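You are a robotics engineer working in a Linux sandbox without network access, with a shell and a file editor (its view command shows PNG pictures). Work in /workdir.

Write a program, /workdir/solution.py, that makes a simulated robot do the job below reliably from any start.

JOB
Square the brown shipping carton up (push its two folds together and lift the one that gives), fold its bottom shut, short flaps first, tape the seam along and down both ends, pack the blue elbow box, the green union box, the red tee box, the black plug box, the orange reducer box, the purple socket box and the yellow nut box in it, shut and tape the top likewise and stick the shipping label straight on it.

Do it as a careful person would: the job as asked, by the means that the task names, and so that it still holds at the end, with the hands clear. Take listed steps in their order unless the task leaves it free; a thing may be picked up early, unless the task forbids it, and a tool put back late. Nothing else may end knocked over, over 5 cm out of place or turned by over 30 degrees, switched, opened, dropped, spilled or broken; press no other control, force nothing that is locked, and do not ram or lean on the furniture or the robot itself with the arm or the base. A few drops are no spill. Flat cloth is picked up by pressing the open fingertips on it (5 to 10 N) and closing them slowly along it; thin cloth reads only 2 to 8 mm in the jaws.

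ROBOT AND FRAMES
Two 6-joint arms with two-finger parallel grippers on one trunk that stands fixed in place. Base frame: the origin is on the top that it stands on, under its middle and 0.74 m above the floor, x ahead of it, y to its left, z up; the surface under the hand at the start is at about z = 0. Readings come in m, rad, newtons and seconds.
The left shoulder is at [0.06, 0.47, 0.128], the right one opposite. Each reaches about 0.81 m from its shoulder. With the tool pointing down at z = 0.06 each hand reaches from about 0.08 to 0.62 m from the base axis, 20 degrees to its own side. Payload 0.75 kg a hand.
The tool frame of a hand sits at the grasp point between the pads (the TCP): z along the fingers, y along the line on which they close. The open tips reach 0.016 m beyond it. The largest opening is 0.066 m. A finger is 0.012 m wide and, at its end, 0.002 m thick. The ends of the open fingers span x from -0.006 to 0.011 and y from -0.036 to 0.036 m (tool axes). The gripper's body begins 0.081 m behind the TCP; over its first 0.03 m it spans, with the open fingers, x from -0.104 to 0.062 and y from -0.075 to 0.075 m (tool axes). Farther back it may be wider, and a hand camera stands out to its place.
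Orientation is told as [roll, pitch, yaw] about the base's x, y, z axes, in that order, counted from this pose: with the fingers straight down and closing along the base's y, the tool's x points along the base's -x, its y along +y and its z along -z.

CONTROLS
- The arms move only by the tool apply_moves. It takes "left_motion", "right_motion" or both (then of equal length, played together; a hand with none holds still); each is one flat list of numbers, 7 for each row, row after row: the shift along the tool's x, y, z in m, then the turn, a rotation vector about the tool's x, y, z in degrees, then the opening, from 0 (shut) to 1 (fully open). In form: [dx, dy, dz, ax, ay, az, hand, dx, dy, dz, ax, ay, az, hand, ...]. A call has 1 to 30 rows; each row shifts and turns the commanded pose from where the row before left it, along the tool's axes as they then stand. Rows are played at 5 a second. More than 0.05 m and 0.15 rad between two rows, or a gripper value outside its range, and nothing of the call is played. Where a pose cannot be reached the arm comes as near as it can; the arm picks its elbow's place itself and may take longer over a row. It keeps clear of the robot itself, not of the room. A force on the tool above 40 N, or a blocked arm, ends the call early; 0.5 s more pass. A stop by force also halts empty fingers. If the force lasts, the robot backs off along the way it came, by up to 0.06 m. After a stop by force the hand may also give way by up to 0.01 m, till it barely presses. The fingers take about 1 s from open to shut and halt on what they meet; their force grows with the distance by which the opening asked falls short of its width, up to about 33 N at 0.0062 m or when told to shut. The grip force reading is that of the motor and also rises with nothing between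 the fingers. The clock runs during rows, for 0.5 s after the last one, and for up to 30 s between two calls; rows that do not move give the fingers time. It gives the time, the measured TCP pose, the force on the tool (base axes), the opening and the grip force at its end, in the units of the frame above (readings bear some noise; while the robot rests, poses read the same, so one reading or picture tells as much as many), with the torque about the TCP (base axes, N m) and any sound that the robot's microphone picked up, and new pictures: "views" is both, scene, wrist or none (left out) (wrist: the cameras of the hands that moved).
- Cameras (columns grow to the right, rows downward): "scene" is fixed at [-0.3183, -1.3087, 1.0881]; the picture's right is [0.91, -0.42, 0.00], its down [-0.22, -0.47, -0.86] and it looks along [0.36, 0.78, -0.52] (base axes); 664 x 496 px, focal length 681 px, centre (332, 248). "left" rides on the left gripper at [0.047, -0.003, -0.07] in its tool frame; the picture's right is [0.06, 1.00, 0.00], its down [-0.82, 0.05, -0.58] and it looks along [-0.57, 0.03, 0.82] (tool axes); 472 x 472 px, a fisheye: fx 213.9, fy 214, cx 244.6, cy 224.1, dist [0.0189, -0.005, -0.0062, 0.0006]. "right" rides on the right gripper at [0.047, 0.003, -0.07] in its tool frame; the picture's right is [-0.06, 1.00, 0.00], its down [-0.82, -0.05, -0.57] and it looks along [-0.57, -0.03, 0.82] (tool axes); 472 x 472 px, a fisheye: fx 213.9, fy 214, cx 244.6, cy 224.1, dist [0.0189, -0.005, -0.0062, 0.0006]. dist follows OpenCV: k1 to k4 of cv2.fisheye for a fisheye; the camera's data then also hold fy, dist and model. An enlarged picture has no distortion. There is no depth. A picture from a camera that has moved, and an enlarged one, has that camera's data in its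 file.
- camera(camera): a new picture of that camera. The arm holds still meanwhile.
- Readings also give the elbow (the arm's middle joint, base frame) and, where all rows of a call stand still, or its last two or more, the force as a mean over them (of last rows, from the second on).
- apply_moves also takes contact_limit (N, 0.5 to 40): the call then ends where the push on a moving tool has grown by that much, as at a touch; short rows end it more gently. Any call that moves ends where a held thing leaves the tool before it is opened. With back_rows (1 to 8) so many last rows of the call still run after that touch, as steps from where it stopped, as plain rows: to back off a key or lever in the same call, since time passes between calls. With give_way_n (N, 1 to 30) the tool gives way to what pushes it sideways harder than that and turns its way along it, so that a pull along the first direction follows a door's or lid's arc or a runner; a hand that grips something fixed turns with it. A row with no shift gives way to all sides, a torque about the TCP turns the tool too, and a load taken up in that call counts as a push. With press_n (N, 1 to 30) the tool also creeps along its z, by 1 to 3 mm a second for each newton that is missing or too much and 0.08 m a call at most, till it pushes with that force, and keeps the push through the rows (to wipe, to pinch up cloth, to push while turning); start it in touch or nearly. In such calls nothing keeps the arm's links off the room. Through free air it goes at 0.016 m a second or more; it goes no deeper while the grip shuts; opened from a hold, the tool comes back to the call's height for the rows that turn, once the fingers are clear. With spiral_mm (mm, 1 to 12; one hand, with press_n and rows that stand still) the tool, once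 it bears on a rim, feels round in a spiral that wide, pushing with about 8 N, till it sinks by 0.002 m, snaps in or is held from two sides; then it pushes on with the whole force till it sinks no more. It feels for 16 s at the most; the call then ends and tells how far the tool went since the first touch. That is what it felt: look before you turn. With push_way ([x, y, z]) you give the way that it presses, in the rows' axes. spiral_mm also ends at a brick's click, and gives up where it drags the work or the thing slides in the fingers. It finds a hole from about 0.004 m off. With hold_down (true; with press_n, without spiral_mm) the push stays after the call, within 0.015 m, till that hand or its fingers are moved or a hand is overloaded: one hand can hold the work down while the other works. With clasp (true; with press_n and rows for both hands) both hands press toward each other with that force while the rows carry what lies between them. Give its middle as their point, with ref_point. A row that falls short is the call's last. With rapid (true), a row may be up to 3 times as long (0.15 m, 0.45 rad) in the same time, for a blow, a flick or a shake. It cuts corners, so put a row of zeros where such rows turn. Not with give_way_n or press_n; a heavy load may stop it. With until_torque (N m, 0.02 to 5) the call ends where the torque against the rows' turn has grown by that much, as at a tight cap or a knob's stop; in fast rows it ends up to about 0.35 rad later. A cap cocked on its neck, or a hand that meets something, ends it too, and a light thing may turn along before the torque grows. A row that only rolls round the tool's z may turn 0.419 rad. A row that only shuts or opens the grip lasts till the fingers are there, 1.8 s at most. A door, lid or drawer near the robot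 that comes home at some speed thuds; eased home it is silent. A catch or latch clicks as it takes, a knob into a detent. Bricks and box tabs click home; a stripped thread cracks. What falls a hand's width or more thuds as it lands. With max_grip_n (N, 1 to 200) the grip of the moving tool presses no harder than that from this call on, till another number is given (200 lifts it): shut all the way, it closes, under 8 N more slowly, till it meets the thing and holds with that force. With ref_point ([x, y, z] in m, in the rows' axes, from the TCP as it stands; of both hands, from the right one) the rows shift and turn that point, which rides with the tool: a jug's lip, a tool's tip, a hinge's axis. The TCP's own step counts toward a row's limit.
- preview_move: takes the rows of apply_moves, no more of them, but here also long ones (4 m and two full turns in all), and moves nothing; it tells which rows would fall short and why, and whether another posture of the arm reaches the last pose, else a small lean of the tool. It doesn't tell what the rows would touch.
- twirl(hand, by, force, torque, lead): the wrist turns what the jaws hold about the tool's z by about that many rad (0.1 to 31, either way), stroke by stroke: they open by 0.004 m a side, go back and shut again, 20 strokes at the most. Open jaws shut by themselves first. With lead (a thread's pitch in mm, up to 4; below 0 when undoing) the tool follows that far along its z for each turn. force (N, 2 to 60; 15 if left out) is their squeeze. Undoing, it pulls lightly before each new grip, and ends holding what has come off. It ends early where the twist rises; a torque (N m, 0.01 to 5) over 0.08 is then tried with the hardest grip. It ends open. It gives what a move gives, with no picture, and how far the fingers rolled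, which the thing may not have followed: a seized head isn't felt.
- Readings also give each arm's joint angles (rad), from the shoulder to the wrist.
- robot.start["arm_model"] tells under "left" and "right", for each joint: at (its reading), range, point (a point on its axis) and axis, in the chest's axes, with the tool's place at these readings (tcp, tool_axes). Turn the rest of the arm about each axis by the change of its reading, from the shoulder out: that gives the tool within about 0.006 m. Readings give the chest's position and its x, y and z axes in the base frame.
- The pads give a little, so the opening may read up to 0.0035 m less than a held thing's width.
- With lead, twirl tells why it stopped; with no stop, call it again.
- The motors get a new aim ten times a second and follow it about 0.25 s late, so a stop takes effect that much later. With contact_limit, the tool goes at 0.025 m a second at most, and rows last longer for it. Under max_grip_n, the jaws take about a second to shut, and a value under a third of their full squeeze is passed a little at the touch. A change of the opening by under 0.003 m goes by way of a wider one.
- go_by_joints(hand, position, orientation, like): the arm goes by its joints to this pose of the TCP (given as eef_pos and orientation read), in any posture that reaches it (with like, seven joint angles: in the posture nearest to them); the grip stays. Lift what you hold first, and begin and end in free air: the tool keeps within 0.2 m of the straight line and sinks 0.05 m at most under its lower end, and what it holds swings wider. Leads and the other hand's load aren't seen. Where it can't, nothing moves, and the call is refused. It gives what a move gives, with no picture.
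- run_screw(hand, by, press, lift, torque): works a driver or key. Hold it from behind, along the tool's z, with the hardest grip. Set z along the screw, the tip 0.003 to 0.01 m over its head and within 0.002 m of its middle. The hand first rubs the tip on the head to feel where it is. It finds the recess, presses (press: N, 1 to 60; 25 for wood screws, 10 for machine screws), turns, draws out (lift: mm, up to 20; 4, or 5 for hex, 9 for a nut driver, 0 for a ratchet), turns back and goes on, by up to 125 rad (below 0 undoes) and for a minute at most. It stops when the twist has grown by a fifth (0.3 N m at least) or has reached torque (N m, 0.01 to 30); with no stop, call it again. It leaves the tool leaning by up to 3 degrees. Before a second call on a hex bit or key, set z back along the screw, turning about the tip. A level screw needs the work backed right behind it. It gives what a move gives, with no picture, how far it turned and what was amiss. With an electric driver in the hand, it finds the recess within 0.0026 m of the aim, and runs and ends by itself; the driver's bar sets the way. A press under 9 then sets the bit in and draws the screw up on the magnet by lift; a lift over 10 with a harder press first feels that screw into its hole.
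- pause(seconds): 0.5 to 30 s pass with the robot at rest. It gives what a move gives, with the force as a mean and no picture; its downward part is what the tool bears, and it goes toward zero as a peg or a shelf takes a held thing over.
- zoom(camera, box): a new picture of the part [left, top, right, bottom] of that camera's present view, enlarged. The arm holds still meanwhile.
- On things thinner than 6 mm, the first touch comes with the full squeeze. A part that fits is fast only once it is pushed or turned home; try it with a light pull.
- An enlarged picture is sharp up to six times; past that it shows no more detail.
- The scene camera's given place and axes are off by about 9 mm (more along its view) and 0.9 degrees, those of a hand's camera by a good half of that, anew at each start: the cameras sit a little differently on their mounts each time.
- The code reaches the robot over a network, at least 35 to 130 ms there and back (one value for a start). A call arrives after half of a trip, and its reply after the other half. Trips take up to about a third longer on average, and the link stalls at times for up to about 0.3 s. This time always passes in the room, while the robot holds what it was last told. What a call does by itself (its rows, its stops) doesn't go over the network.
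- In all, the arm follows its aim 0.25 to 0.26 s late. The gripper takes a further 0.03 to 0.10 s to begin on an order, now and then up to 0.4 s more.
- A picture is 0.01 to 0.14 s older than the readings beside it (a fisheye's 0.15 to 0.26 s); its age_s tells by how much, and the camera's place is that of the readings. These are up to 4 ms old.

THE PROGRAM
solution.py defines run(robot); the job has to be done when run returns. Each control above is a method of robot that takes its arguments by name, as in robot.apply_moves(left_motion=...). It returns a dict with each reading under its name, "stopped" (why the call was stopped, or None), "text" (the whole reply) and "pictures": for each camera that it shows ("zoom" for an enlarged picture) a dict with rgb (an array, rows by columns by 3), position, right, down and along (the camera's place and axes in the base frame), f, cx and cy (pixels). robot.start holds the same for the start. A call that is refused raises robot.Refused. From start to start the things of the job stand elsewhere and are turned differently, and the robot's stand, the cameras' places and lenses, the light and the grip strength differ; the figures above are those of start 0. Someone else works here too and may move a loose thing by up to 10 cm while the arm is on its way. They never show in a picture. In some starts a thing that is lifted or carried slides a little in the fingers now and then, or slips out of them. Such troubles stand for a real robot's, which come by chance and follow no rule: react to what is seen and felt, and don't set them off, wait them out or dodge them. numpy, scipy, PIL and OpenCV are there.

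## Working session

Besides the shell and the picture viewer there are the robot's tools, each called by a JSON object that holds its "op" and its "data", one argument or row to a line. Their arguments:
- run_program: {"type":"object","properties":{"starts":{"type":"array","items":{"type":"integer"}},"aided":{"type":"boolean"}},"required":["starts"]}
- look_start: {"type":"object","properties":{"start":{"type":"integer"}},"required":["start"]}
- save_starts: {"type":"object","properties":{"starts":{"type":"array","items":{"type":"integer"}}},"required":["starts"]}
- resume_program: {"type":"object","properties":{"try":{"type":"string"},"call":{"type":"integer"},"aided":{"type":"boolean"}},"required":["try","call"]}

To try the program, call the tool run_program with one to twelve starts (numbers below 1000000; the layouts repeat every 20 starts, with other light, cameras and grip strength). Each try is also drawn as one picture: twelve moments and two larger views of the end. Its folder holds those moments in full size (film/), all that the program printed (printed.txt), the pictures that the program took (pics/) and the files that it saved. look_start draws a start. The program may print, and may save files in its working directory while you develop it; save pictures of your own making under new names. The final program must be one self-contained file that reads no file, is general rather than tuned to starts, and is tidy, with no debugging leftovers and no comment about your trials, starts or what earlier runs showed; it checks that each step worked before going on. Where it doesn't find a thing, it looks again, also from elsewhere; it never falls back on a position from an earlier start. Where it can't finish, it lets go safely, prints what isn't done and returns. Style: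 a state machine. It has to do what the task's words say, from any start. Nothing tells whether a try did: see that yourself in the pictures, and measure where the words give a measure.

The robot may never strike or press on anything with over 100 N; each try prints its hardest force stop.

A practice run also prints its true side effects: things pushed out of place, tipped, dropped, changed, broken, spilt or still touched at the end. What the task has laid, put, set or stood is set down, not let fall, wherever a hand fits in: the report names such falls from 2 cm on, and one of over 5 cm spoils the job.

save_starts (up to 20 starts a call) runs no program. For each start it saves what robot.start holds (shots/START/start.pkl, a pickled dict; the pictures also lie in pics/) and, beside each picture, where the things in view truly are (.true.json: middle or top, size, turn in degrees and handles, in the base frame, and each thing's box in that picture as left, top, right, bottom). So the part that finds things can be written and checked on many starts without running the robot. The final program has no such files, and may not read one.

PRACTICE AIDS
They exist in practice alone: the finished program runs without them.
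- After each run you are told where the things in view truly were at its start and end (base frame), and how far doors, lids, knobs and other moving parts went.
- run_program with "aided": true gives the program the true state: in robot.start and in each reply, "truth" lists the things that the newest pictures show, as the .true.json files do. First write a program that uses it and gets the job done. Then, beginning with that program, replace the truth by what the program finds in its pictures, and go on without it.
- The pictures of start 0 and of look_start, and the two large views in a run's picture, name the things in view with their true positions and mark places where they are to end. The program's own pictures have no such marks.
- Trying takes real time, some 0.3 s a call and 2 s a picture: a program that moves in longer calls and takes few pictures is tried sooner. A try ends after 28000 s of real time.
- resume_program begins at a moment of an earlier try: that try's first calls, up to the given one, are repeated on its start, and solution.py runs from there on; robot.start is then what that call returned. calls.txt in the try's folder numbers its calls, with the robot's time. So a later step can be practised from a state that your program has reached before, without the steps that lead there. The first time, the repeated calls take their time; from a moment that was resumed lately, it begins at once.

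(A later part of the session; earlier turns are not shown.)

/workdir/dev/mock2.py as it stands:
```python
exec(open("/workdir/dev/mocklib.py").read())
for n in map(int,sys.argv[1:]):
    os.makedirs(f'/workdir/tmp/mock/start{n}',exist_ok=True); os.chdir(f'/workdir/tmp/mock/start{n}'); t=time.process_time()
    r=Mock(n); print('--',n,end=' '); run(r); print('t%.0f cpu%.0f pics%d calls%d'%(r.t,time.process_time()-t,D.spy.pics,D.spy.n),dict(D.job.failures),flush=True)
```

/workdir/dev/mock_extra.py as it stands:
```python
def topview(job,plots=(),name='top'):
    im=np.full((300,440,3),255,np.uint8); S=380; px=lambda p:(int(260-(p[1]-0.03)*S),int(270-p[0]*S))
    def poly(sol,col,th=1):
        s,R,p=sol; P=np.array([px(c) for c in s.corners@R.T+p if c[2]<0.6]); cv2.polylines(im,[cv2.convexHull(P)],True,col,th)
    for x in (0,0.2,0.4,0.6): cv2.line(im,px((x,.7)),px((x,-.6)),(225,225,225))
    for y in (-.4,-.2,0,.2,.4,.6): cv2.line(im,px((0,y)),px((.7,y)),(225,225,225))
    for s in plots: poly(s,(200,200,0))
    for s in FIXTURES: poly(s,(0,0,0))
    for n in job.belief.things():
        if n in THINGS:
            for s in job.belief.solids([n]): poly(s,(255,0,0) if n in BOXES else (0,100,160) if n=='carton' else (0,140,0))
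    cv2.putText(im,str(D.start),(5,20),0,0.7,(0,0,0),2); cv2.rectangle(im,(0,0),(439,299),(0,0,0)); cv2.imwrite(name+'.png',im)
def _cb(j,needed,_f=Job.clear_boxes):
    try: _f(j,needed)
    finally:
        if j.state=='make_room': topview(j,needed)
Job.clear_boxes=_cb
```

```bash
cd /workdir; cat src/f_arms.py
```

```text
# ---------------------------------------------------------------- moving the arms

Pose = collections.namedtuple("Pose", "p R opening", defaults=(None, None, None))
TIP_AT = np.array([0.003, 0, TIP])
GUN_FLATNESS = 0.48  # carried flatter than this, the gun twists out of true by its own weight


def tip_pose(point, R, opening=None):
    """The pose that brings the middle of the fingertips to a point."""
    return Pose(point - R @ TIP_AT, R, opening)


def between(a, b, t):
    return Pose(a.p + t * (b.p - a.p), a.R @ rot(t * rotvec(a.R.T @ b.R)), b.opening)


def steps_between(a, b, step, angle):
    return max(1, int(np.ceil(max(norm(b.p - a.p) / step, norm(rotvec(a.R.T @ b.R)) / angle) - 1e-6)))


def joint_leg(a, b, step):
    """Postures from a to b; where the wrist straightens, it alone moves, since its roll is not defined there."""
    corners = [a, b]
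    if a[4] * b[4] < 0:
        straight, bend = a + (b - a) * a[4] / (a[4] - b[4]), np.eye(6)[4] * np.sign(a[4])
        corners = [a, straight + min(0.2, abs(a[4])) * bend, straight - min(0.2, abs(b[4])) * bend, b]
    parts = [np.linspace(u, v, int(np.abs((v - u) * [2, 2, 1.7, 0.9, 1, 0.7]).max() / step) + 2)[1:]
             for u, v in zip(corners, corners[1:])]
    return np.vstack(parts)


class Room:
    """What one arm has to keep clear of."""

    def __init__(self, arms, hand, ignore=(), touch=(), other=True):
        """Things, or (thing, part) pairs, can be ignored; those to touch concern all but the fingers and their load."""
        belief, self.hand = arms.belief, hand
        self.opening = max(arms.opening[hand], arms.width(hand))
        self.carried, self.base = arms.carried(hand), belief.base(hand)
        solids, self.touched = ARM_BASE[hand] + ARM_BASE[OTHER[hand]] + POLE + arms.keep_out, []
        for name in belief.things():
            if name not in belief.holder and name not in ignore:
                own = [solid for i, solid in enumerate(belief.solids([name])) if (name, i) not in ignore]
                self.touched += range(len(solids), len(solids) + len(own)) if name in touch else []
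                solids = solids + own
        self.halves = np.array([solid.half for solid, _, _ in solids])
        self.axes = np.hstack([R for _, R, _ in solids])
        self.origins = np.concatenate([p @ R for _, R, p in solids])
        self.walls, self.guard, self.has_gun = arms.walls, arms.guard, belief.held_by(hand) == "gun"
        self.other = arms.balls(OTHER[hand])[None] if other else None

    def balls(self, q, opening=None):
        balls = arm_balls(self.hand, q, self.opening if opening is None else opening, self.carried)
        balls[..., :3] = balls[..., :3] @ self.base[0].T + self.base[1]
        return balls

    def guard_gaps(self, balls):
        """The robot will not bring a hand into a cylinder round its own shoulder."""
        balls = balls[:, UPPER_BALLS:LOAD.start]
        away = balls[..., :3] - SHOULDER[self.hand]
        outside = np.stack([np.linalg.norm(away[..., :2], axis=2) - self.guard, away[..., 2]], axis=2)
        return (distance_outside(outside) - balls[..., 3]).min(axis=1)

    def gaps(self, q, opening=None, on_bench=False):
        """The least free space round the arm in each of an array of true postures."""
        balls = self.balls(q, opening)
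        centres, radii = balls[..., :3], balls[..., 3]
        outside = np.abs(centres @ self.axes - self.origins).reshape(*radii.shape, -1, 3) - self.halves
        gaps = distance_outside(outside) - radii[..., None]
        gaps[:, :UPPER_BALLS, :len(ARM_BASE[self.hand])] = 1
        gaps[:, :, :2 * len(ARM_BASE[self.hand]) + len(POLE)] -= 0.008
        gaps[:, FINGERS, self.touched] = gaps[:, LOAD, self.touched] = 1
        above = centres[..., 2] - radii
        if on_bench:
            above[:, FINGERS] = above[:, LOAD] = 1
        least = [gaps.min(axis=(1, 2)), above.min(axis=1),
                 ((self.walls - centres[..., :2]).min(axis=2) - radii).min(axis=1),
                 ball_gaps(balls[:, :ARM_BALLS - 2], balls[:, ARM_BALLS:]), self.guard_gaps(balls)]
        if self.has_gun and not on_bench:
            flatness = np.abs(unit(centres[:, -1] - centres[:, -2])[:, 2])
            least.append(0.022 + 0.15 * (GUN_FLATNESS - flatness))
        if self.other is not None:
            least.append(ball_gaps(balls, self.other))
        return np.min(least, axis=0)

    def route(self, start, goal, rng):
        """Corners of a clear path in joint space (a two-sided random tree, then shortened), or None."""
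        end_gaps = self.gaps(np.array([start, goal]))

        def clear(a, b):
            q = joint_leg(a, b, 0.07)
            needed = np.minimum.reduce([np.full(len(q), 0.022)] + [
                gap - 0.002 + 0.03 * np.abs(q - end).max(axis=1) for end, gap in zip((start, goal), end_gaps)])
            return all((self.gaps(q[k::3]) >= needed[k::3]).all() for k in range(min(3, len(q))))

        def branch(tree, k):
            return (branch(tree, tree[k][1]) if k else []) + [tree[k][0]]

        def nearest(tree, q):
            return int(np.argmin([np.abs(node - q).sum() for node, _ in tree]))

        if clear(start, goal):
            return [start, goal]
        trees = [[(start, 0)], [(goal, 0)]]
        for k in range(700):
            tree, far = trees[k % 2], trees[1 - k % 2]
            aim = start + (goal - start) * rng.random() + rng.normal(size=6) * [0.5, 0.4, 0.4, 0.7, 0.7, 0.9] * (0.6 + k / 250)
            parent = nearest(tree, aim)
            stride = aim - tree[parent][0]
            q = tree[parent][0] + stride * min(1, rng.choice([0.25, 0.6, 1.5]) / np.abs(stride).max())
            if joint_margin(q) < 0.08 or q[2] < 0.35 or abs(q[4]) < 0.2 or not clear(tree[parent][0], q):
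                continue
            tree.append((q, parent))
            joint = nearest(far, q)
            if clear(q, far[joint][0]):
                path = branch(tree, len(tree) - 1) + branch(far, joint)[::-1]
                return self.shorten(path[::-1] if k % 2 else path, clear)
        return None

    @staticmethod
    def shorten(path, clear):
        short, i = [path[0]], 0
        while i < len(path) - 1:
            i = next(j for j in range(len(path) - 1, i, -1) if j == i + 1 or clear(path[i], path[j]))
            short.append(path[i])
        for _ in range(2):
            for i in range(1, len(short) - 1):
                q = (2 * short[i] + short[i - 1] + short[i + 1]) / 4
                if abs(q[4]) > 0.2 and clear(short[i - 1], q) and clear(q, short[i + 1]):
                    short[i] = q
        return short


Choice = collections.namedtuple("Choice", "score start postures openings option")


class Arms:
    """Moves the true hands: the reading errors and the joints' lag are allowed for."""

    def __init__(self, robot, belief):
        self.robot, self.belief, self.reply = robot, belief, robot.start
        self.rng = np.random.default_rng(0)
        self.walls, self.guard, self.keep_out = np.array([0.665, 0.585]), 0.115, []
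        self.opening = {h: min(FULL_OPENING, self.reply[h + "_width"]) for h in HANDS}
        self.command, self.aim, self.way, self.adrift = {}, {}, {}, set()
        self.heard, self.held_width = "", {}
        self.take(self.reply)
        for h in HANDS:
            self.start_from_reading(h)

    def take(self, reply):
        self.reply = {k: v for k, v in reply.items() if k != "pictures"}
        self.heard += reply.get("text") or ""
        for h in HANDS:
            joints = read_joints(reply, h)
            exact = inverse(h, *read_pose(reply, h), joints)
            self.belief.note_posture(h, joints if exact is None or np.abs(exact - joints).max() > 0.02 else exact)
            self.belief.set(h + " fingers", [max(0, reply[h + "_width"])], [0.0003])

    def settle(self, hand, picture):
        """A hand camera's picture tells where the arm has come to rest."""
        R = frame(picture["along"], np.array(picture["down"], float)) @ CAMERA_AXES[hand].T
        q = inverse(hand, np.array(picture["position"]) - R @ CAMERA_AT[hand], R, self.belief.read[hand])
        if q is not None and np.abs(q - self.belief.read[hand]).max() < 0.2:
            self.belief.note_posture(hand, q)

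    def start_from_reading(self, hand):
        self.command[hand] = read_pose(self.reply, hand)
        self.aim[hand], self.way[hand] = self.belief.read[hand].copy(), np.zeros(6)
        self.adrift.add(hand)

    def width(self, hand):
        return self.reply[hand + "_width"]

    def posture(self, hand):
        """The true posture that an arm aims at."""
        return self.aim[hand] + self.belief.joint_error(hand, self.aim[hand])

    def pose_of(self, hand, q):
        p, R = forward(hand, q)
        base_R, base_p = self.belief.base(hand)
        return Pose(base_R @ p + base_p, base_R @ R, self.opening[hand])

    def pose(self, hand):
        return self.pose_of(hand, self.posture(hand))

    def held_back(self, hand):
        """Where the TCP is less where it aims: a few millimetres in free air, more against something."""
        return forward(hand, self.belief.read[hand])[0] - forward(hand, self.aim[hand])[0]

    def postures_for(self, hand, pose):
        base_R, base_p = self.belief.base(hand)
        return postures(hand, (pose.p - base_p) @ base_R, base_R.T @ pose.R)

    def solve(self, hand, pose, near):
        q = min(self.postures_for(hand, pose), key=lambda q: np.abs(q - near).sum(), default=None)
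        return None if q is None or np.abs(q - near).max() > 1.6 else q

    def carried(self, hand):
        """Balls round what a hand holds, in its tool frame."""
        balls = []
        for name, holder in self.belief.holder.items():
            if holder == hand and name in CARRIED_BALLS:
                state, own = self.belief[name], CARRIED_BALLS[name]
                balls.append(np.column_stack([state[:3] + own[:, :3] @ attitude(state).T, own[:, 3]]))
        return balls

    def balls(self, hand):
        balls = arm_balls(hand, self.belief.true_joints(hand), self.width(hand), self.carried(hand))[0]
        base_R, base_p = self.belief.base(hand)
        balls[:, :3] = balls[:, :3] @ base_R.T + base_p
        return balls

    def limit_margin(self, hand, q):
        """Room to the joints' limits and to a stretched elbow, whose friction under load would read as a large force."""
        q = np.atleast_2d(q) - self.belief[hand][OFFSET]
        elbow = 0.65 * (q[:, 2].min() - 0.92) if self.belief.held_by(hand) == "gun" else q[:, 2].min() - 0.3
        return min(joint_margin(q).min(), elbow)

    def rate(self, hand, options, room, count, least=0.001):
        """So many of the best usable ways to play one of the options (cost, poses, ...), the best first."""
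        hopes, choices, here = [], [], self.posture(hand)
        for option in options:
            cost, poses = option[:2]
            for path in self.postures_for(hand, Pose(np.array([pose.p for pose in poses]), np.array([pose.R for pose in poses]))):
                margin = min(self.limit_margin(hand, path), np.abs(path[:, 4]).min() - 0.06)
                if margin > 0.03 and np.abs(np.diff(path, axis=0)).max(initial=0) < 1.6:
                    hopes.append((min(margin / 0.2, 1), cost + 0.01 * np.abs(path[0] - here).sum(), path, option))
        for ease, cost, path, option in sorted(hopes, key=lambda hope: hope[1] - hope[0]):
            if len(choices) >= count and choices[count - 1].score >= ease - cost:
                break
            openings = np.array([pose.opening or 0.0 for pose in option[1]])
            if self.belief.held_by(hand):
                openings = np.maximum(openings, self.width(hand))
            gap = room.gaps(path, openings, on_bench=True).min()
            if gap > least:
                choices.append(Choice(min(ease, gap / 0.02) - cost, path[0], path, openings, option))
                choices.sort(key=lambda choice: -choice.score)
        return choices[:count]

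    def choose(self, options, ignore=(), touch=(), other=True):
        """The best choice for each hand that has options; two hands' poses are paired off and must stay apart."""
        def rank(pair):
            scores = [choice.score for choice, _ in pair]
            return min(scores) + 0.3 * max(scores)

        alone, choices, solid = len(options) == 1, {}, slice(LOAD.start if "label" in self.belief.holder else None)
        for h in sorted(options, reverse=True):
            room = Room(self, h, ignore, touch, other=other and alone)
            choices[h] = [(choice, room.balls(choice.postures, choice.openings)[:, solid])
                          for choice in self.rate(h, options[h], room, 1 if alone else 10)]
            if not choices[h]:
                raise NoWay(f"the {h} arm has no way to do this")
            if alone:
                return {h: choices[h][0][0]}
        best = -np.inf, None
        for pair in sorted(itertools.product(*(choices[h] for h in HANDS)), key=rank, reverse=True):
            gap = ball_gaps(*(balls for _, balls in pair)).min() if rank(pair) + 0.6 > best[0] else 0
            if gap > 0:
                best = max(best, (rank(pair) + 0.6 * min(1, gap / 0.015), pair), key=lambda scored: scored[0])
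        if best[1] is None:
            raise NoWay("the arms have no way to do this together")
        return {h: choice for h, (choice, _) in zip(HANDS, best[1])}

    def play(self, plans, **options):
        """Run rows of (true posture, opening) for one or both hands. Tells whether they ran to their end."""
        count = max(len(plan) for plan in plans.values())
        rows, ways = [], {h: self.way[h] for h in plans}
        last = {h: (Pose(*self.command[h]), self.aim[h]) for h in plans}
        for k in range(count):
            row = {}
            for h, plan in plans.items():
                q, opening = plan[min(k, len(plan) - 1)]
                aim = q - self.belief.joint_error(h, q - self.belief[h][OFFSET])
                ways[h] = np.clip(ways[h] + (aim - last[h][1]) / 0.002, -1, 1)
                lag = joint_lag(gravity_torques(h, aim, self.belief.load[h]), ways[h])
                row[h] = Pose(*forward(h, aim - lag), opening), aim, ways[h]
            parts = max(steps_between(last[h][0], row[h][0], 0.047, 0.145) for h in plans)
            rows += [{h: (between(last[h][0], row[h][0], i / parts), *row[h][1:]) for h in plans}
                     for i in range(1, parts + 1)]
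            last = row
        for first in range(0, len(rows), 30):
            motions = {h + "_motion": [] for h in plans}
            for row in rows[first:first + 30]:
                for h, (pose, self.aim[h], self.way[h]) in row.items():
                    p, R = self.command[h]
                    numbers = np.r_[(pose.p - p) @ R, rotvec(R.T @ pose.R) / DEG, np.clip(pose.opening / FULL_OPENING, 0, 1)]
                    motions[h + "_motion"] += np.round(numbers, 7).tolist()
                    self.command[h], self.opening[h] = pose[:2], pose.opening
            self.take(self.robot.apply_moves(views="none", **motions, **options))
            astray = [h for h in plans if norm(self.held_back(h)) > 0.06
                      or np.abs(self.belief.read[h] - self.aim[h]).max() > 0.6]
            if self.reply["stopped"] or astray:
                for h in HANDS if self.reply["stopped"] else plans:
                    self.start_from_reading(h)
                self.check_loads()
                return False
        self.check_loads()
        return True

    def hold(self, name, hand, spread):
        self.belief.take_up(name, hand, spread)
        self.held_width[hand] = self.width(hand)

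    def check_loads(self):
        for h in HANDS:
            name = self.belief.held_by(h)
            if name and self.width(h) < self.held_width[h] - 0.012:
                raise Slipped(name)

    def follow(self, step=0.02, must=True, **paths):
        """Move on straight lines through true poses; both hands' lists are played stage by stage together."""
        now = {h: self.pose(h) for h in paths}
        near = {h: self.posture(h) for h in paths}
        plans = {h: [] for h in paths}
        for stage in itertools.zip_longest(*paths.values(), fillvalue=Pose()):
            goals = {h: Pose(*(old if new is None else new for old, new in zip(now[h], pose)))
                     for h, pose in zip(paths, stage)}
            count = max(steps_between(now[h], goals[h], step, 0.04 + 3.5 * step) for h in paths)
            for h in paths:
                for i in range(1, count + 1):
                    pose = between(now[h], goals[h], i / count)
                    near[h] = self.solve(h, pose, near[h])
                    if near[h] is None or joint_margin(near[h] - self.belief[h][OFFSET]) < 0.012:
                        raise Trouble(f"the {h} arm cannot follow the path")
                    plans[h].append((near[h], pose.opening))
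            now = goals
        done = self.play(plans)
        if must and not done:
            raise Trouble("a move was stopped: " + str(self.reply["stopped"]))
        return done

    def learn_from_jam(self, hand):
        """A hand that falls short next to its own shoulder has to stay farther from it."""
        room = Room(self, hand)
        gap = room.guard_gaps(room.balls(self.posture(hand)))[0]
        if gap < 0.015:
            self.guard += max(gap, 0) + 0.004

    def grip(self, **openings):
        self.play({h: [(self.posture(h), opening)] * 2 for h, opening in openings.items()})

    def pause(self, seconds):
        self.take(self.robot.pause(seconds=seconds))

    def regain(self, hand):
        """After a stop the robot's own aim is not known exactly; this sets it anew."""
        q = self.aim[hand]
        p, R = forward(hand, q - joint_lag(gravity_torques(hand, q, self.belief.load[hand]), np.zeros(6)))
        state = as_state(p, R @ FINGERS_DOWN)
        like = np.insert(q * ([-1, 1, 1, -1, 1, -1] if hand == "left" else 1), 2, 0)
        try:
            self.take(self.robot.go_by_joints(hand=hand, position=p.tolist(), orientation=state[[4, 5, 3]].tolist(),
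                                              like=like.tolist()))
        except self.robot.Refused:
            return
        self.command[hand] = p, R
        self.adrift.discard(hand)
        if self.reply["stopped"]:
            self.start_from_reading(hand)

    def rows_along(self, hand, path, pace):
        dense = np.vstack([path[:1]] + [joint_leg(a, b, 0.02) for a, b in zip(path, path[1:])])
        elbow, _, tcp, frames = links(hand, dense)
        turned = np.linalg.norm(np.diff(frames[5], axis=0), axis=(1, 2)) / np.sqrt(2)
        effort = np.max([np.linalg.norm(np.diff(tcp, axis=0), axis=1) / 0.04, turned / 0.135,
                         np.abs(np.diff(dense, axis=0)).max(axis=1) / 0.19], axis=0) / pace
        clock = np.r_[0, np.cumsum(effort)]
        count = int(clock[-1]) + 2
        speed = np.minimum(1, np.minimum(np.arange(count), np.arange(count)[::-1]) * 0.6 + 0.5)
        times = np.cumsum(speed) / speed.sum() * clock[-1]
        return np.column_stack([np.interp(times, clock, column) for column in dense.T])

    def travel(self, pace=1.0, ignore=(), **goals):
        """Bring one or both arms to true postures by planned paths that touch nothing."""
        for attempt in range(3):
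            for h in goals:
                if h in self.adrift and Room(self, h, ignore).gaps(self.posture(h))[0] > 0.012:
                    self.regain(h)
            if all(self.run_plan(plan) for plan in self.plan(goals, pace, ignore)):
                short = [h for h in goals if norm(self.held_back(h)) > 0.012 + 0.03 * self.belief.load[h]]
                if not short:
                    return
                for h in short:
                    self.start_from_reading(h)
        raise Trouble("an arm did not arrive")

    def run_plan(self, plan):
        """Play rows of postures. Arms that meet something go back a little the way they came."""
        plan = {h: np.vstack([self.posture(h), rows]) for h, rows in plan.items()}
        done = self.play({h: [(q, self.opening[h]) for q in rows[1:]] for h, rows in plan.items()})
        stopped = self.reply["stopped"]
        if stopped:
            reached = {h: np.abs(rows - self.posture(h)).sum(axis=1).argmin() for h, rows in plan.items()}
            self.play({h: [(q, self.opening[h]) for q in plan[h][:max(k, 1)][::-1][:4]] for h, k in reached.items()})
            if "upper arm" in stopped:
                self.walls[1] -= 0.01
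            raise Trouble("an arm met something on its way")
        return done

    def plan(self, goals, pace, ignore):
        """Rows for the arms in turn, or for both at once where they stay well apart."""
        for order in itertools.permutations(goals):
            plans, rooms = {}, {}
            for h in order:
                rooms[h] = Room(self, h, ignore)
                if plans:
                    rooms[h].other = rooms[OTHER[h]].balls(goals[OTHER[h]])
                path = rooms[h].route(self.posture(h), goals[h], self.rng)
                if path is None:
                    break
                plans[h] = self.rows_along(h, np.array(path), pace)
            else:
                if len(plans) == 2:
                    k = np.arange(max(len(rows) for rows in plans.values()))
                    gaps = ball_gaps(*(rooms[h].balls(plans[h][np.minimum(k, len(plans[h]) - 1)]) for h in HANDS))
                    if gaps.min() >= min(0.04, gaps[0], gaps[-1]):
                        return [plans]
                return [{h: plans[h]} for h in order]
        raise NoPath("no clear path")
```

```bash
cd /workdir; cat src/m_tape.py src/n_turning.py
```

```text
# ---------------------------------------------------------------- taping

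GUN_GRIP, GUN_OPENING, HANDLE = np.array([-0.053, -0.017, 0]), 0.046, 0.024
GUN_IN_HAND = turn(1, 25 * DEG) @ FINGERS_DOWN @ HALF_ROLL
GUN_HELD = as_state(-GUN_IN_HAND.T @ GUN_GRIP, GUN_IN_HAND.T)
GUN_UPRIGHT = np.column_stack([-Z, X, -Y])
GUN_CORNERS = np.vstack([solid.corners + place for solid, place in zip(MODELS["gun"].solids, MODELS["gun"].places)])
GUN_WAYS = [(abs(turned) / 60 + abs(swivel) / 400, turned, swivel, toward) for turned in (0, 4, -4, 8, -8, 13, -13, 18, -18)
            for swivel, toward in ((0, -90), (0, 90), (-60, -30), (-80, 0), (65, 20))]


def gun_rising(p, G, swivel, toward):
    """Poses of the gun from lying flat to hanging free. Lifted flat it would twist in the pads,
    so it is swivelled to suit the wrist and tipped over while the bench still bears it."""
    swivelled = turn(2, swivel * DEG) @ G
    axis = cross(Z, heading(azimuth_of(swivelled[:, 0]) + toward))
    axes = [turn(2, share * swivel * DEG) @ G for share in (0, 0.33, 0.66, 1)]
    axes += [rot(axis * angle * DEG) @ swivelled for angle in (16, 32, 48, 64)]
    poses = [(p * FLAT + (0.002 - (GUN_CORNERS @ R.T)[:, 2].min()) * Z, R) for R in axes]
    return poses + [(poses[-1][0] + 0.06 * Z, axes[-1])]


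class Taping(Folding):
    def gun_grip(self, hand, turned, swivel, toward):
        """Take the lying gun by its handle. Fingers that come askew keep off the roll and first squeeze the gun straight."""
        p, G = self.belief.pose("gun")
        shy = 0.0005 * max(0, -turned) * X
        first, G = p + G @ (GUN_GRIP - shy), turn(2, turned * DEG) @ G
        point, R = first + G @ shy, G @ GUN_IN_HAND
        return {"hover": [Pose(first - 0.1 * R[:, 2], R, GUN_OPENING)],
                "down": [Pose(first - back * R[:, 2], R, GUN_OPENING) for back in (0.04, 0)],
                "straighten": [Pose(first, R, 0.0)] * 2 + [Pose(first, R, 0.034)] * 2 + [Pose(point, R, 0.034)],
                "lift": [Pose(p + G @ GUN_GRIP, G @ GUN_IN_HAND, 0.0)
                         for p, G in gun_rising(point - G @ GUN_GRIP, G, swivel, toward)]}

    def pick_gun(self):
        arms, belief = self.arms, self.belief
        self.inspect("gun", ["right"])
        options = self.options(self.gun_grip, {"right": GUN_WAYS})["right"]
        with belief.supposing():
            belief["gun"][:], belief.holder["gun"] = GUN_HELD, "right"
            choices = arms.rate("right", options, Room(arms, "right", other=False), 4, least=0.006)
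        script = self.prepare("gun", self.gun_grip, {"right": [(-choice.score, *choice.option[2]) for choice in choices]})
        if "gun" not in self.dropped and (self.gun_home is None or norm(belief.pose("gun")[0] - self.gun_left_at) > 0.025):
            self.gun_home = belief.pose("gun")
            self.gun_left_at = self.gun_home[0]
        script.run("down", step=0.015, slack=0.009)
        if script.variants["right"][0] < 0:
            script.run("straighten")
        arms.grip(right=0.0)
        if not HANDLE - 0.006 < arms.width("right") < HANDLE + 0.005:
            arms.grip(right=GUN_OPENING)
            belief.loosen("gun", JUST_FOUND)
            raise Trouble("the gun's handle was missed")
        arms.hold("gun", "right", np.zeros(6))
        belief.set("gun", GUN_HELD, [0.003, 0.0005, 0.002, 0.004, 0.01, 0.01])
        script.run("lift", step=0.012)

    def doubt_gun(self, angle):
        """The gun can pivot between the pads."""
        state = self.belief["gun"]
        self.belief.loosen("gun", [0.002, 0, 0.002])
        self.belief.stretch("gun", np.r_[cross(Y, state[:3]), 0, 0, 1] * angle * DEG)

    def gun_return(self, hand, turned, swivel, toward):
        """The way back down. A gun that has pivoted is set on its nose, and the bench turns it straight."""
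        p, G = self.gun_home[0], turn(2, turned * DEG) @ self.gun_home[1]
        if toward is None:
            nose = ROLLER - GUN_WIDTH / 2 * Z
            down = [Pose(p + G @ (nose + turn(1, droop * DEG) @ (GUN_GRIP - nose)) + 0.002 * Z, G @ GUN_IN_HAND, 0.0)
                    for droop in (75, 60, 45, 30, 15, 0)]
            hover = down[0]._replace(p=down[0].p + 0.05 * Z)
        else:
            hover, *down = [self.holding("gun", *pose) for pose in gun_rising(p, G, swivel, toward)[::-1]]
        opened = down[-1]._replace(opening=GUN_OPENING)
        return {"hover": [hover], "down": down[:1] * (8 - len(down)) + down, "open": [opened] * 2,
                "leave": [opened._replace(p=opened.p - 0.1 * opened.R[:, 2])]}

    def put_gun_back(self):
        belief = self.belief
        self.doubt_gun(6)
        ways = GUN_WAYS + [(1 + abs(turned) / 60, turned, 0, None) for turned in (0, 8, -8, 18, -18)]
        script = self.prepare("gun", self.gun_return, {"right": ways})
        script.run("down", step=0.012)
        belief.let_go("gun", JUST_FOUND)
        belief.set("gun", as_state(self.gun_home[0], turn(2, script.variants["right"][0] * DEG) @ self.gun_home[1]), JUST_FOUND)
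        script.run("open", "leave", step=0.02)
        if not self.glance("gun", ["right"]).confirms("gun"):
            self.inspect("gun", ["right"])
        self.gun_left_at = belief.pose("gun")[0]
        self.dropped.discard("gun")

    def gun_stroke(self, twist):
        """The roller runs up the far end, along the seam and down the near end. It hops the edges, on which it would
        catch. Against the ends the gun gives in the fingers, so there the hand is twisted further to press it on."""
        site = self.site("left")

        def at(s, z, tilt=0, twist=0, w=0.0):
            G = site.R @ turn(1, -tilt * DEG) @ GUN_UPRIGHT
            pose = self.holding("gun", site.top(s, w, ROLLER_RADIUS + 0.001 + z) - G @ ROLLER, G)
            return pose._replace(R=rot(site.R[:, 1] * twist * DEG) @ pose.R)

        def on_seam(s, tilt=0):
            return at(s, -0.01, tilt, w=-0.006)

        return {"hover": [at(0.17, 0.06)], "hold": [], "lower": [at(0.15, 0, 4), at(0.141, -0.052, 8)],
                "touch": [at(0.12, -0.052, 8)], "stick": [at(0.12, -0.052, 8, twist)],
                "climb": [at(0.12, -0.048, 8, twist + 3), at(0.12, -0.011, 8, twist + 3), at(0.114, 0.014, 3)],
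                "edge": [at(0.096, 0.015), on_seam(0.093), on_seam(0.075)], "aside": [],
                "along": [on_seam(-0.08)], "anchor": [], "over": [on_seam(-0.105, 12), on_seam(-0.12, 18)],
                "tilt": [at(-0.132, -0.008, 26), at(-0.146, -0.008, 36)],
                "meet": [at(-0.14, -0.011, 52), at(-0.122, -0.014, 52)],
                "down": [at(-0.122, -0.014, 52, -twist - 4), at(-0.122, -0.046, 52, -twist - 4)],
                "off": [at(-0.134, -0.03, 52, -twist / 2)],
                "tear": [at(-0.15, 0.04, 25), at(-0.11, 0.08, 6)], "leave": [at(-0.06, 0.09)]}

    def steadying(self, flip, azimuth, aside, pitch):
        """The left hand first holds the flaps shut, and then the carton down."""
        site = self.site("left")
        first = np.clip(self.folds()[0].min(), 42, 90)

        def across(fold, lift=0.0):
            inward, up = swung(fold, 0.055, 0.003)
            return tip_pose(site.by_long(HALF, up + lift + 0.005, 0), site.axes(azimuth, 60, 180 * flip),
                            min(FULL_OPENING, 2 * (HALF - inward) - 0.003))

        def beside(z, out=0.0):
            return tip_pose(site.top(0.02, 0.058 + out, z), site.axes(aside, pitch, 180 * flip), 0.0)

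        return {"hover": [across(first, 0.05)],
                "hold": [across(first, 0.01), across(first), across((first + 90) / 2), across(90), across(90, -0.012)],
                "aside": [across(90, 0.02), across(90, 0.06), beside(0.06, 0.025)],
                "anchor": [beside(0.02), beside(-0.013)], "leave": [beside(0.06, 0.025)]}

    def stroking(self, hand, *variant):
        return self.gun_stroke(*variant) if hand == "right" else self.steadying(*variant)

    STROKES = {"right": [(0, 14)],
               "left": [(abs(azimuth) / 150 + abs(aside + 50) / 150 + (pitch - 45) / 150, flip, azimuth, aside, pitch)
                        for flip in (0, 1) for azimuth in (0, -12) for aside in (-50, -65, -35) for pitch in (45, 57)]}

    def tape(self):
        """One strip. The sound of the unwinding tape tells that it has taken."""
        arms = self.arms
        self.doubt_gun(8)
        script = self.prepare("carton", self.stroking, self.STROKES, UPPER_FLAPS)
        if "gun" in self.eyes.unsure:
            raise Trouble("the gun does not sit in the fingers as it should")
        self.expect_flaps(90, 90, 89, doubt=1, shift=0.006)
        script.run("hold", step=0.01, slack=0.02)
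        script.run("lower", step=0.02, slack=0.015)
        arms.heard = ""
        script.run("touch", step=0.008)
        for twist in range(6, 27, 4):
            script.stages["right"] = self.gun_stroke(twist)
            script.run("stick")
            if "rip" in arms.heard:
                break
        else:
            script.run("touch", "lower", "hover", step=0.016)
            raise Trouble("the tape did not take on the far end")
        script.run("climb", "edge", step=0.008)
        self.eyes.sealed, self.eyes.doubts = True, []
        script.run("aside", step=0.02)
        script.run("along", "anchor", "over", "tilt", step=0.008)
        for more in (0, 5, 10):
            script.stages["right"] = self.gun_stroke(twist + more)
            arms.heard = ""
            script.run("meet", "down", "off", step=0.008)
            if "rip" in arms.heard:
                break
        script.run("tear", "leave", step=0.016)

    def tape_cover(self, views):
        """The shares of the seam, and of a tail down either end, on which the pictures show tape."""
        site, covers = self.site("left"), []
        lines = [(Z, [site.top(s, 0) for s in np.linspace(-0.1, 0.1, 21)])]
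        lines += [(end * site.R[:, 0], [site.top(end * (END + CARD / 2), 0, -z) for z in np.linspace(0.012, 0.038, 7)])
                  for end in (1, -1)]
        for normal, line in lines:
            points = np.array(line)[:, None] + np.array([-0.04, -0.011, 0.011, 0.04])[:, None] * site.R[:, 1]
            taped = np.zeros(len(line), bool)
            for view in views:
                pixels = view.pixels(points)
                rgb = view.sample(pixels)
                seen = (view.shows(pixels) & (unit(view.p - points) @ normal > 0.25) & (robot_likeness(rgb) < 0.5)).all(axis=1)
                tint = np.log(rgb[..., 0] + 0.02) - np.log(rgb[..., 2] + 0.02)
                taped |= seen & (np.abs(tint[:, [1, 2]] - tint[:, [0, 3]]).min(axis=1) > 0.17)
            covers.append(taped.mean())
        return covers

    def tape_holds(self):
        """Look at the carton from both ends: does tape run all along the seam and down the ends?"""
        options = {}
        for h in HANDS:
            site = self.site(h)
            options[h] = [(abs(aside) / 120 + abs(pitch - 45) / 80 + abs(distance - 0.22) * 4,
                           [vantage(site.top(-END, 0), azimuth_of(site.R[:, 0]) + aside, pitch, distance)])
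                          for aside in (0, 20, -20, 40, -40) for pitch in (45, 35, 55) for distance in (0.22, 0.17)]
        self.go(self.arms.choose(options, other=False))
        views = [self.eyes.look(h) for h in HANDS] + [self.eyes.close_up(self.belief.pose("carton")[0], 0.24)]
        if not self.eyes.study(views).confirms("carton"):
            self.eyes.sealed = False
            raise Trouble("the carton is not as expected")
        return min(self.tape_cover(views)) > 0.84


# ---------------------------------------------------------------- moving the carton between both hands

CARTON_PARTS = [("carton", part) for part in range(12)]
WORK_PLACE, TURNING_PLACE = np.array([0.33, -0.025, -52]), np.array([0.31, -0.04, 0.23])
CLASP_BELOW, SQUEEZE = 0.011, 0.01


class Turning(Taping):
    def clasping(self, hand, flip, slant, steep, way, goal):
        """The open fingertips press on both end walls and carry the carton to a place, rolling it over on the way."""
        state = self.belief["carton"]
        first, azimuth = state[:3] - CLASP_BELOW * Z * (-1 if self.upright() else 1), state[3] / DEG
        last = np.r_[goal[:2], ON_BOTTOM + CLASP_BELOW if way else first[2]]

        def at(middle, azimuth, pitch=steep, roll=0.0, gap=-SQUEEZE):
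            site = Site(np.r_[middle, azimuth * DEG], hand)
            R = rot(heading(azimuth) * slant * DEG) @ site.axes(0, pitch, roll * SIDE[hand] + 180 * flip)
            return tip_pose(site.point(-END - CARD / 2 - gap - 0.006 * np.sin(pitch * DEG), 0, 0), R, FULL_OPENING)

        def toward(low, azimuth, t, share, roll):
            return at(low + t * (TURNING_PLACE - low), azimuth + t * (-85 - azimuth), share * steep, roll)

        swing, turned = ((0, 1), (0.3, 1), (0.6, 1), (1, 0.9), (1, 0.45)), 180 * way
        if way:
            carry = ([toward(first + 0.09 * Z, azimuth, t, share, 0) for t, share in swing]
                     + [at(TURNING_PLACE, -85, 0, way * roll) for roll in range(0, 181, 20)]
                     + [toward(last + 0.075 * Z, goal[2], t, share, turned) for t, share in swing[::-1]])
        else:
            carry = [at(first + t * (last - first) + 0.008 * Z, azimuth + t * wrap(goal[2] - azimuth, 360)) for t in (0, 0.5, 1)]
        return {"hover": [at(first + 0.05 * Z, azimuth, gap=0.035)], "meet": [at(first, azimuth, gap=0.02)],
                "squeeze": [at(first, azimuth)], "carry": carry, "down": [at(last - 0.004 * Z, goal[2], roll=turned)],
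                "leave": [at(last, goal[2], roll=turned, gap=0.018), at(last + 0.07 * Z, goal[2], roll=turned, gap=0.035)]}

    @staticmethod
    def clasps(way, goal):
        return dict.fromkeys(HANDS, [(abs(slant) / 200 + (steep - 44) / 25, flip, slant, steep, way, goal) for flip in (0, 1)
                                     for slant in (0, 20, -20, 35, -35, 50, -50) for steep in (44, 52)])

    def carry_carton(self, goal, ways):
        """Bring the carton to a place: rolled over by one of the ways (1, -1), or as it is (0)."""
        belief = self.belief
        ignore = CARTON_PARTS + self.packed
        variants = self.easiest(self.clasping, [self.clasps(way, goal) for way in ways], ignore)
        script = self.prepare("carton", self.clasping, variants, ignore)
        script.run("meet", step=0.016, slack=0.012)
        script.run("squeeze", step=0.008)
        before = belief["carton"].copy()
        after = standing_carton(goal, True, skew=np.pi - before[SKEW])
        if ways == (0,):
            after[2], after[4:] = before[2], before[4:]
        belief.set("carton", after, np.r_[carton_noise(0.008, 4, 1.5, [1.5] * 4, 0.2, 0.001), np.full(4, 0.01)])
        self.eyes.doubts = [before]
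        for name in set(self.packed) & set(belief.things()):
            p, R = belief.pose(name)
            moved = turn(2, after[3] - before[3])
            belief.set(name, as_state(after[:3] + moved @ (p - before[:3]), moved @ R), JUST_FOUND)
        script.run("carry", step=0.016)
        script.run("down", "leave", step=0.012)
        self.inspect("carton")

    def upright(self):
        return bool(self.belief["carton"][2] < (ON_BOTTOM + ON_FLAPS) / 2)

    def ease(self, job, place, upright):
        """The planner's score for folding or taping with the carton at a place; -1 if it cannot be done there."""
        belief = self.belief
        with belief.supposing():
            if job == "fold":
                steps = [(self.creasing, self.CREASES, (0, 0), SHORT_FLAPS), (self.straddling, self.STRADDLES, (0, CREASED), UPPER_FLAPS)]
            else:
                steps = [(self.stroking, self.STROKES, (SPRUNG_BACK, TUCKED), UPPER_FLAPS)]
                belief["gun"][:], belief.holder["gun"] = GUN_HELD, "right"
            scores = []
            for maker, variants, folds, flaps in steps:
                belief["carton"][:] = standing_carton(place, upright, *folds)
                scores.append(self.score(maker, variants, [*flaps, *BOXES], ["carton"]))
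            return min(scores)

    def ease_of_carrying(self, place, ways):
        """The planner's score for carrying the carton to a place by one of the ways; with none, for taking it up there."""
        with self.belief.supposing():
            if not ways:
                self.belief["carton"][:] = standing_carton(place, False)
            ignore = CARTON_PARTS + (self.packed if ways else list(BOXES))
            return max(self.score(self.clasping, self.clasps(way, place), ignore) for way in ways or (0,))

    def choose_place(self, jobs, upright, ways=(), wanted=0.75):
        """Find where the carton stands free and suits the first of the jobs, and the others too if possible."""
        obstacles = self.obstacles() + self.belief.solids([n for n in BOXES if ways and n not in self.packed])
        outline = np.vstack([rim(2 * END, 2 * HALF, z) for z in (0.01, 0.06)]
                            + [rim(2 * END, 2 * HALF + 2 * FLAP - 0.02, 0.11)] * upright)
        ranked = []
        for place in map(np.array, itertools.product(np.arange(0.29, 0.38, 0.02), np.arange(-0.06, 0.11, 0.02), range(-74, -33, 4))):
            gap = gaps_to(placed(outline, place), obstacles).min()
            if gap > 0.01:
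                ranked.append((0.1 * norm((place - WORK_PLACE) / [0.04, 0.05, 10]) + 25 * max(0, 0.03 - gap), place))
        best = np.inf, None
        for cost, place in sorted(ranked, key=lambda r: r[0])[:200]:
            for weight, job in zip((3, 1), jobs):
                if cost < best[0]:
                    cost += weight * max(0, wanted - self.ease(job, place, upright))
            if cost < best[0]:
                carrying = self.ease_of_carrying(place, ways)
                cost += 12 if carrying == -1 else 2 * max(0, 0.4 - carrying)
            best = min(best, (cost, place), key=lambda r: r[0])
        if best[0] > 12:
            raise Trouble("there is no room to work on the carton")
        return best[1]

    def suit_carton_to(self, *jobs):
        """Shift the carton if the first of the jobs is hard to do where it stands, or has proved so."""
        place, upright = place_of(self.belief["carton"]), self.upright()
        ease = self.ease(jobs[0], place, upright)
        if ease < 0.35 or self.cramped:
            goal = self.choose_place(jobs[:1] if self.cramped else jobs, upright, (0,), 0.95 if self.cramped else 0.75)
            if self.cramped or self.ease(jobs[0], goal, upright) > ease + 0.15:
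                self.cramped = False
                self.carry_carton(goal, (0,))

    def suit_lying_carton(self):
        """Shift the opened carton if the left hand cannot well stand it up from where it lies."""
        state = self.belief["carton"]
        best = self.ease_of_standing_up(state) + 0.15, None
        if best[0] > 0.4:
            return
        obstacles, outline = self.obstacles() + self.belief.solids(BOXES), rim(LENGTH + 0.02, FLAT_DEPTH, 0.03)
        for place in map(np.array, itertools.product((0.27, 0.3, 0.33), (0.1, 0.13, 0.16, 0.19), (-100, -90, -80))):
            if gaps_to(placed(outline, place), obstacles).min() > 0.012:
                ease = self.ease_of_standing_up(lying_carton(place, place[2] * DEG, state[SKEW]))
                if ease > best[0]:
                    best = max(best, (min(ease, self.ease_of_carrying(place, (0,)) + 0.3), place), key=lambda r: r[0])
        if best[1] is not None:
            self.carry_carton(best[1], (0,))
```

```bash
cd /workdir; cat dev/lg.sh; cat dev/mocklib.py | head -80; ls runs | tail -14; ls runs/083_13 2>/dev/null | head -30
```

```text
#!/bin/bash
# lg.sh run_start from to [width] : compact log lines between call numbers
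awk -v a=${2:-0} -v b=${3:-99999} '{n=substr($1,2)+0; if(n>=a&&n<=b)print}' /workdir/runs/$1/log.txt | sed -e 's/TRUE None yawNone tiltNone aNone//; s/TRUE None/T/; s/TRUE/T/; s/yawNone tiltNone//; s/aNone//; s/  */ /g; s/\[ /[/g; s/hardest press of base, trunk or arm so far/HP/; s/the readings are from after the stop//g; s/the commanded pose is now the measured one//g' | grep -v "apply_moves stops so far: [0-9]* *$" | cut -c1-${4:-170}
"""kinematic mock: python3 dev/mock2.py start..."""
import sys,os,glob,json,pickle
os.environ['OPENBLAS_NUM_THREADS']='1'
for _f in sorted(glob.glob('/workdir/src/[a-z]_*.py')): exec(compile(open(_f).read(),_f,'exec'))
class Refused(Exception): pass
class Mock:
    mock=1; Refused=Refused
    def __init__(s,n):
        s.number=n; s.start=pickle.load(open(f'/workdir/shots/{n}/start.pkl','rb')); s.q={h:read_joints(s.start,h) for h in HANDS}; s.cmd={h:read_pose(s.start,h) for h in HANDS}; s.o={h:0.066 for h in HANDS}; s.t=0
    def reply(s):
        r={'stopped':None,'text':'heard: rip snap' if D.job.state=='tape' else '','time_s':s.t}
        for h in HANDS:
            q=D.job.arms.aim[h]; p,R=forward(h,q); st=as_state(p,R@FINGERS_DOWN); w=s.o[h]; fn=[f.name for f in traceback.extract_stack()]
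            if w<0.001:
                held=D.job.belief.held_by(h)
                w=0.04 if held in BOXES or 'pick_box' in fn and h=='left' else 0 if held=='label' else 0.022 if held=='gun' or 'pick_gun' in fn and h=='right' else 0.003 if 'stand_up' in fn else 0
            r.update({h+'_eef_pos':p,h+'_orientation':st[[4,5,3]],h+'_width':w,h+'_contact_force':[0,-25,0],h+'_joint angles':np.insert(q*([-1,1,1,-1,1,-1] if h=='left' else 1),2,0)})
        return r
    def apply_moves(s,**k):
        for h in HANDS:
            if h+'_motion' in k:
                m=np.reshape(k[h+'_motion'],(-1,7)); assert len(m)<=30 and np.linalg.norm(m[:,:3],axis=1).max()<=0.05 and np.linalg.norm(m[:,3:6],axis=1).max()*DEG<=0.15; s.o[h]=m[-1,6]*0.066; n=len(m)
        s.t+=n*0.2+0.6; return s.reply()
    def pause(s,seconds): s.t+=seconds; return s.reply()
    def go_by_joints(s,**k): return s.reply()
class Yes(Match):
    def confirms(s,*a,**k): return True
    def tally(s,*a,**k): return 100,100
def mstudy(s,views,**k): D.spy.pics+=len(views); s.unsure.clear(); return Yes()
def msurvey(j):
    n=D.start; T={}; rng=np.random.default_rng(n+D.cfg.get('seed',0)); b=j.belief
    for f in glob.glob(f'/workdir/shots/{n}/pics/*.true.json'): T.update({t['name']:t for t in json.load(open(f))['things']})
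    for h in HANDS: b[h][:]=rng.normal(size=30)*ARM_SPREAD*0.8
    L=T['shipping label']; y=L['yaw']; b.set('feeder',[*(np.array(L['centre'])+0.026*heading(y+90))[:2],0.0365,y*DEG,0,0],JUST_FOUND)
    g=T.get('red tape gun',dict(centre=[0.4,-0.45,0.029],yaw=rng.uniform(-13,22))); b.set('gun',[*g['centre'],g['yaw']*DEG,0,0],JUST_FOUND)
    c=T[PRE]; m=np.array(c['centre'])+0.075*heading(c['yaw']); b.set('carton',lying_carton(m,c['yaw']*DEG,2*DEG),np.full(15,0.001))
    far=placed(rim(0.37,0.254,0),place_of(b['carton']))[:,0].max(); b.set('leaflet',[max(0.47,far+0.015,*[t['centre'][0]+0.05 for n_,t in T.items() if n_.endswith('box') and t['centre'][1]<0.25]),0.03,0,0,0,30*DEG],JUST_FOUND)
    for k,name in enumerate(BOXES):
        t=next((t for n_,t in T.items() if n_.startswith(name) and n_.endswith('box')),None)
        if t: b.set(name,[*t['centre'],t['yaw']*DEG,0,0],JUST_FOUND)
    for name in BOXES:
        if name not in b:
            b.set(name,[0.1,0.25,0.018,1,0,0],JUST_FOUND); b[name][[0,1,3]]=j.free_spots(name,[plot(BENCH_MIDDLE,0,0.1,0.1)])[0]*[1,1,DEG]
    j.arms.walls[1]=[.63,.585,.635,.585,.585,.635,.635,.635,.605,.635,.635,.585,.635,.635,.635,.585,.685,.628,.635,.585][n]-0.002
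    j.rest(*HANDS)
snap=lambda *a,**k:None
Eyes.look=Eyes.close_up=lambda s,*a,**k:None; Eyes.study=mstudy; Job.survey=msurvey; Job.label_on_feeder=lambda *a:False; Handwork.bear_down=lambda *a,**k:None
exec(open('/workdir/dev/mock_extra.py').read())

def setup(n,place=(0.33,0,-62),upright=False,upper=(0,0,0,0)):
    os.makedirs('/workdir/tmp/mock/x',exist_ok=True); os.chdir('/workdir/tmp/mock/x'); D.start=n; D.spy=Spy(Mock(n)); D.job=j=Job(D.spy); msurvey(j); b=j.belief
    for h in HANDS: b[h][:]=0
    b.absent.update(BOXES); j.goal_place=np.array(place,float)
    b.set('carton',np.r_[place[:2],ON_BOTTOM if upright else ON_FLAPS,place[2]*DEG,0,0,88*DEG,np.array(upper)*DEG,np.full(4,90*DEG*upright)],np.full(15,1e-3)); return j
def why(j,h,stages,ignore=(),touch=('carton',)):
    a=j.arms; names=[(n,k) for n,ps in stages.items() for k in range(len(ps))]; poses=[p for ps in stages.values() for p in ps]; room=Room(a,h,ignore,touch,other=False); out=[]
    for q in a.postures_for(h,poses[0]):
        path=[q]
        for p in poses[1:]:
            path.append(a.solve(h,p,path[-1]))
            if path[-1] is None: break
        if path[-1] is None: out.append('lost@%s%d'%names[len(path)-1]); continue
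        P=np.array(path); m=np.minimum(P-JOINT_LOW,JOINT_HIGH-P); m[:,2]=np.minimum(m[:,2],P[:,2]-0.3); m=np.column_stack([m,np.abs(P[:,4])-0.06]); i,k=np.unravel_index(m.argmin(),m.shape)
        g=room.gaps(P,np.array([p.opening or 0 for p in poses]),True); out.append('m%.2f j%d@%s%d g%d@%s%d'%(m.min(),k,*names[i],g.min()*1000,*names[g.argmin()]))
    return ' | '.join(out) or 'out of reach'
def loadck(run,name):
    n=int(run.split('start')[1]); f=sorted(glob.glob(f'/workdir/runs/{run}/ck_*{name}*.pkl'))[0]
    os.makedirs('/workdir/tmp/mock/x',exist_ok=True); os.chdir('/workdir/tmp/mock/x'); D.start=n; D.spy=Spy(Mock(n%20)); D.job=job=Job(D.spy)
    _,_,j,a,e,b,whole=pickle.load(open(f,'rb')); job.__dict__.update(j); job.arms.__dict__.update(a); job.eyes.__dict__.update(e); job.belief.__dict__.update(b); job.eyes.stowed=job.packed
    return job
def show(j):
    for n in j.belief.things():
        if n in THINGS: print(n,mm(j.belief.pose(n)[0]),(j.belief[n][3:6]/DEG).round(),end='; ')
    print('walls',j.arms.walls)
Taping.tape_cover=lambda s,v:[1,1,1]
def worst(j,h,q,opening,ignore=(),touch=('carton',)):
    room=Room(j.arms,h,ignore,touch,other=False); b=j.belief
    names=['base']*(6+len(POLE))+['keep']*len(j.arms.keep_out)+[(n,i) for n in b.things() if n not in b.holder and n not in ignore for i in range(len(MODELS[n].solids)) if (n,i) not in ignore]
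    balls=room.balls(q,opening); c,r=balls[...,:3],balls[...,3]
    g=distance_outside(np.abs(c@room.axes-room.origins).reshape(*r.shape,-1,3)-room.halves)-r[...,None]; g[:,:UPPER_BALLS,:3]=1; g[:,FINGERS,room.touched]=g[:,LOAD,room.touched]=1
080_start9
081_start0
082_start16
083_start10
083_start11
083_start12
083_start13
083_start14
083_start15
083_start16
083_start17
083_start18
083_start19
mock_start16
```

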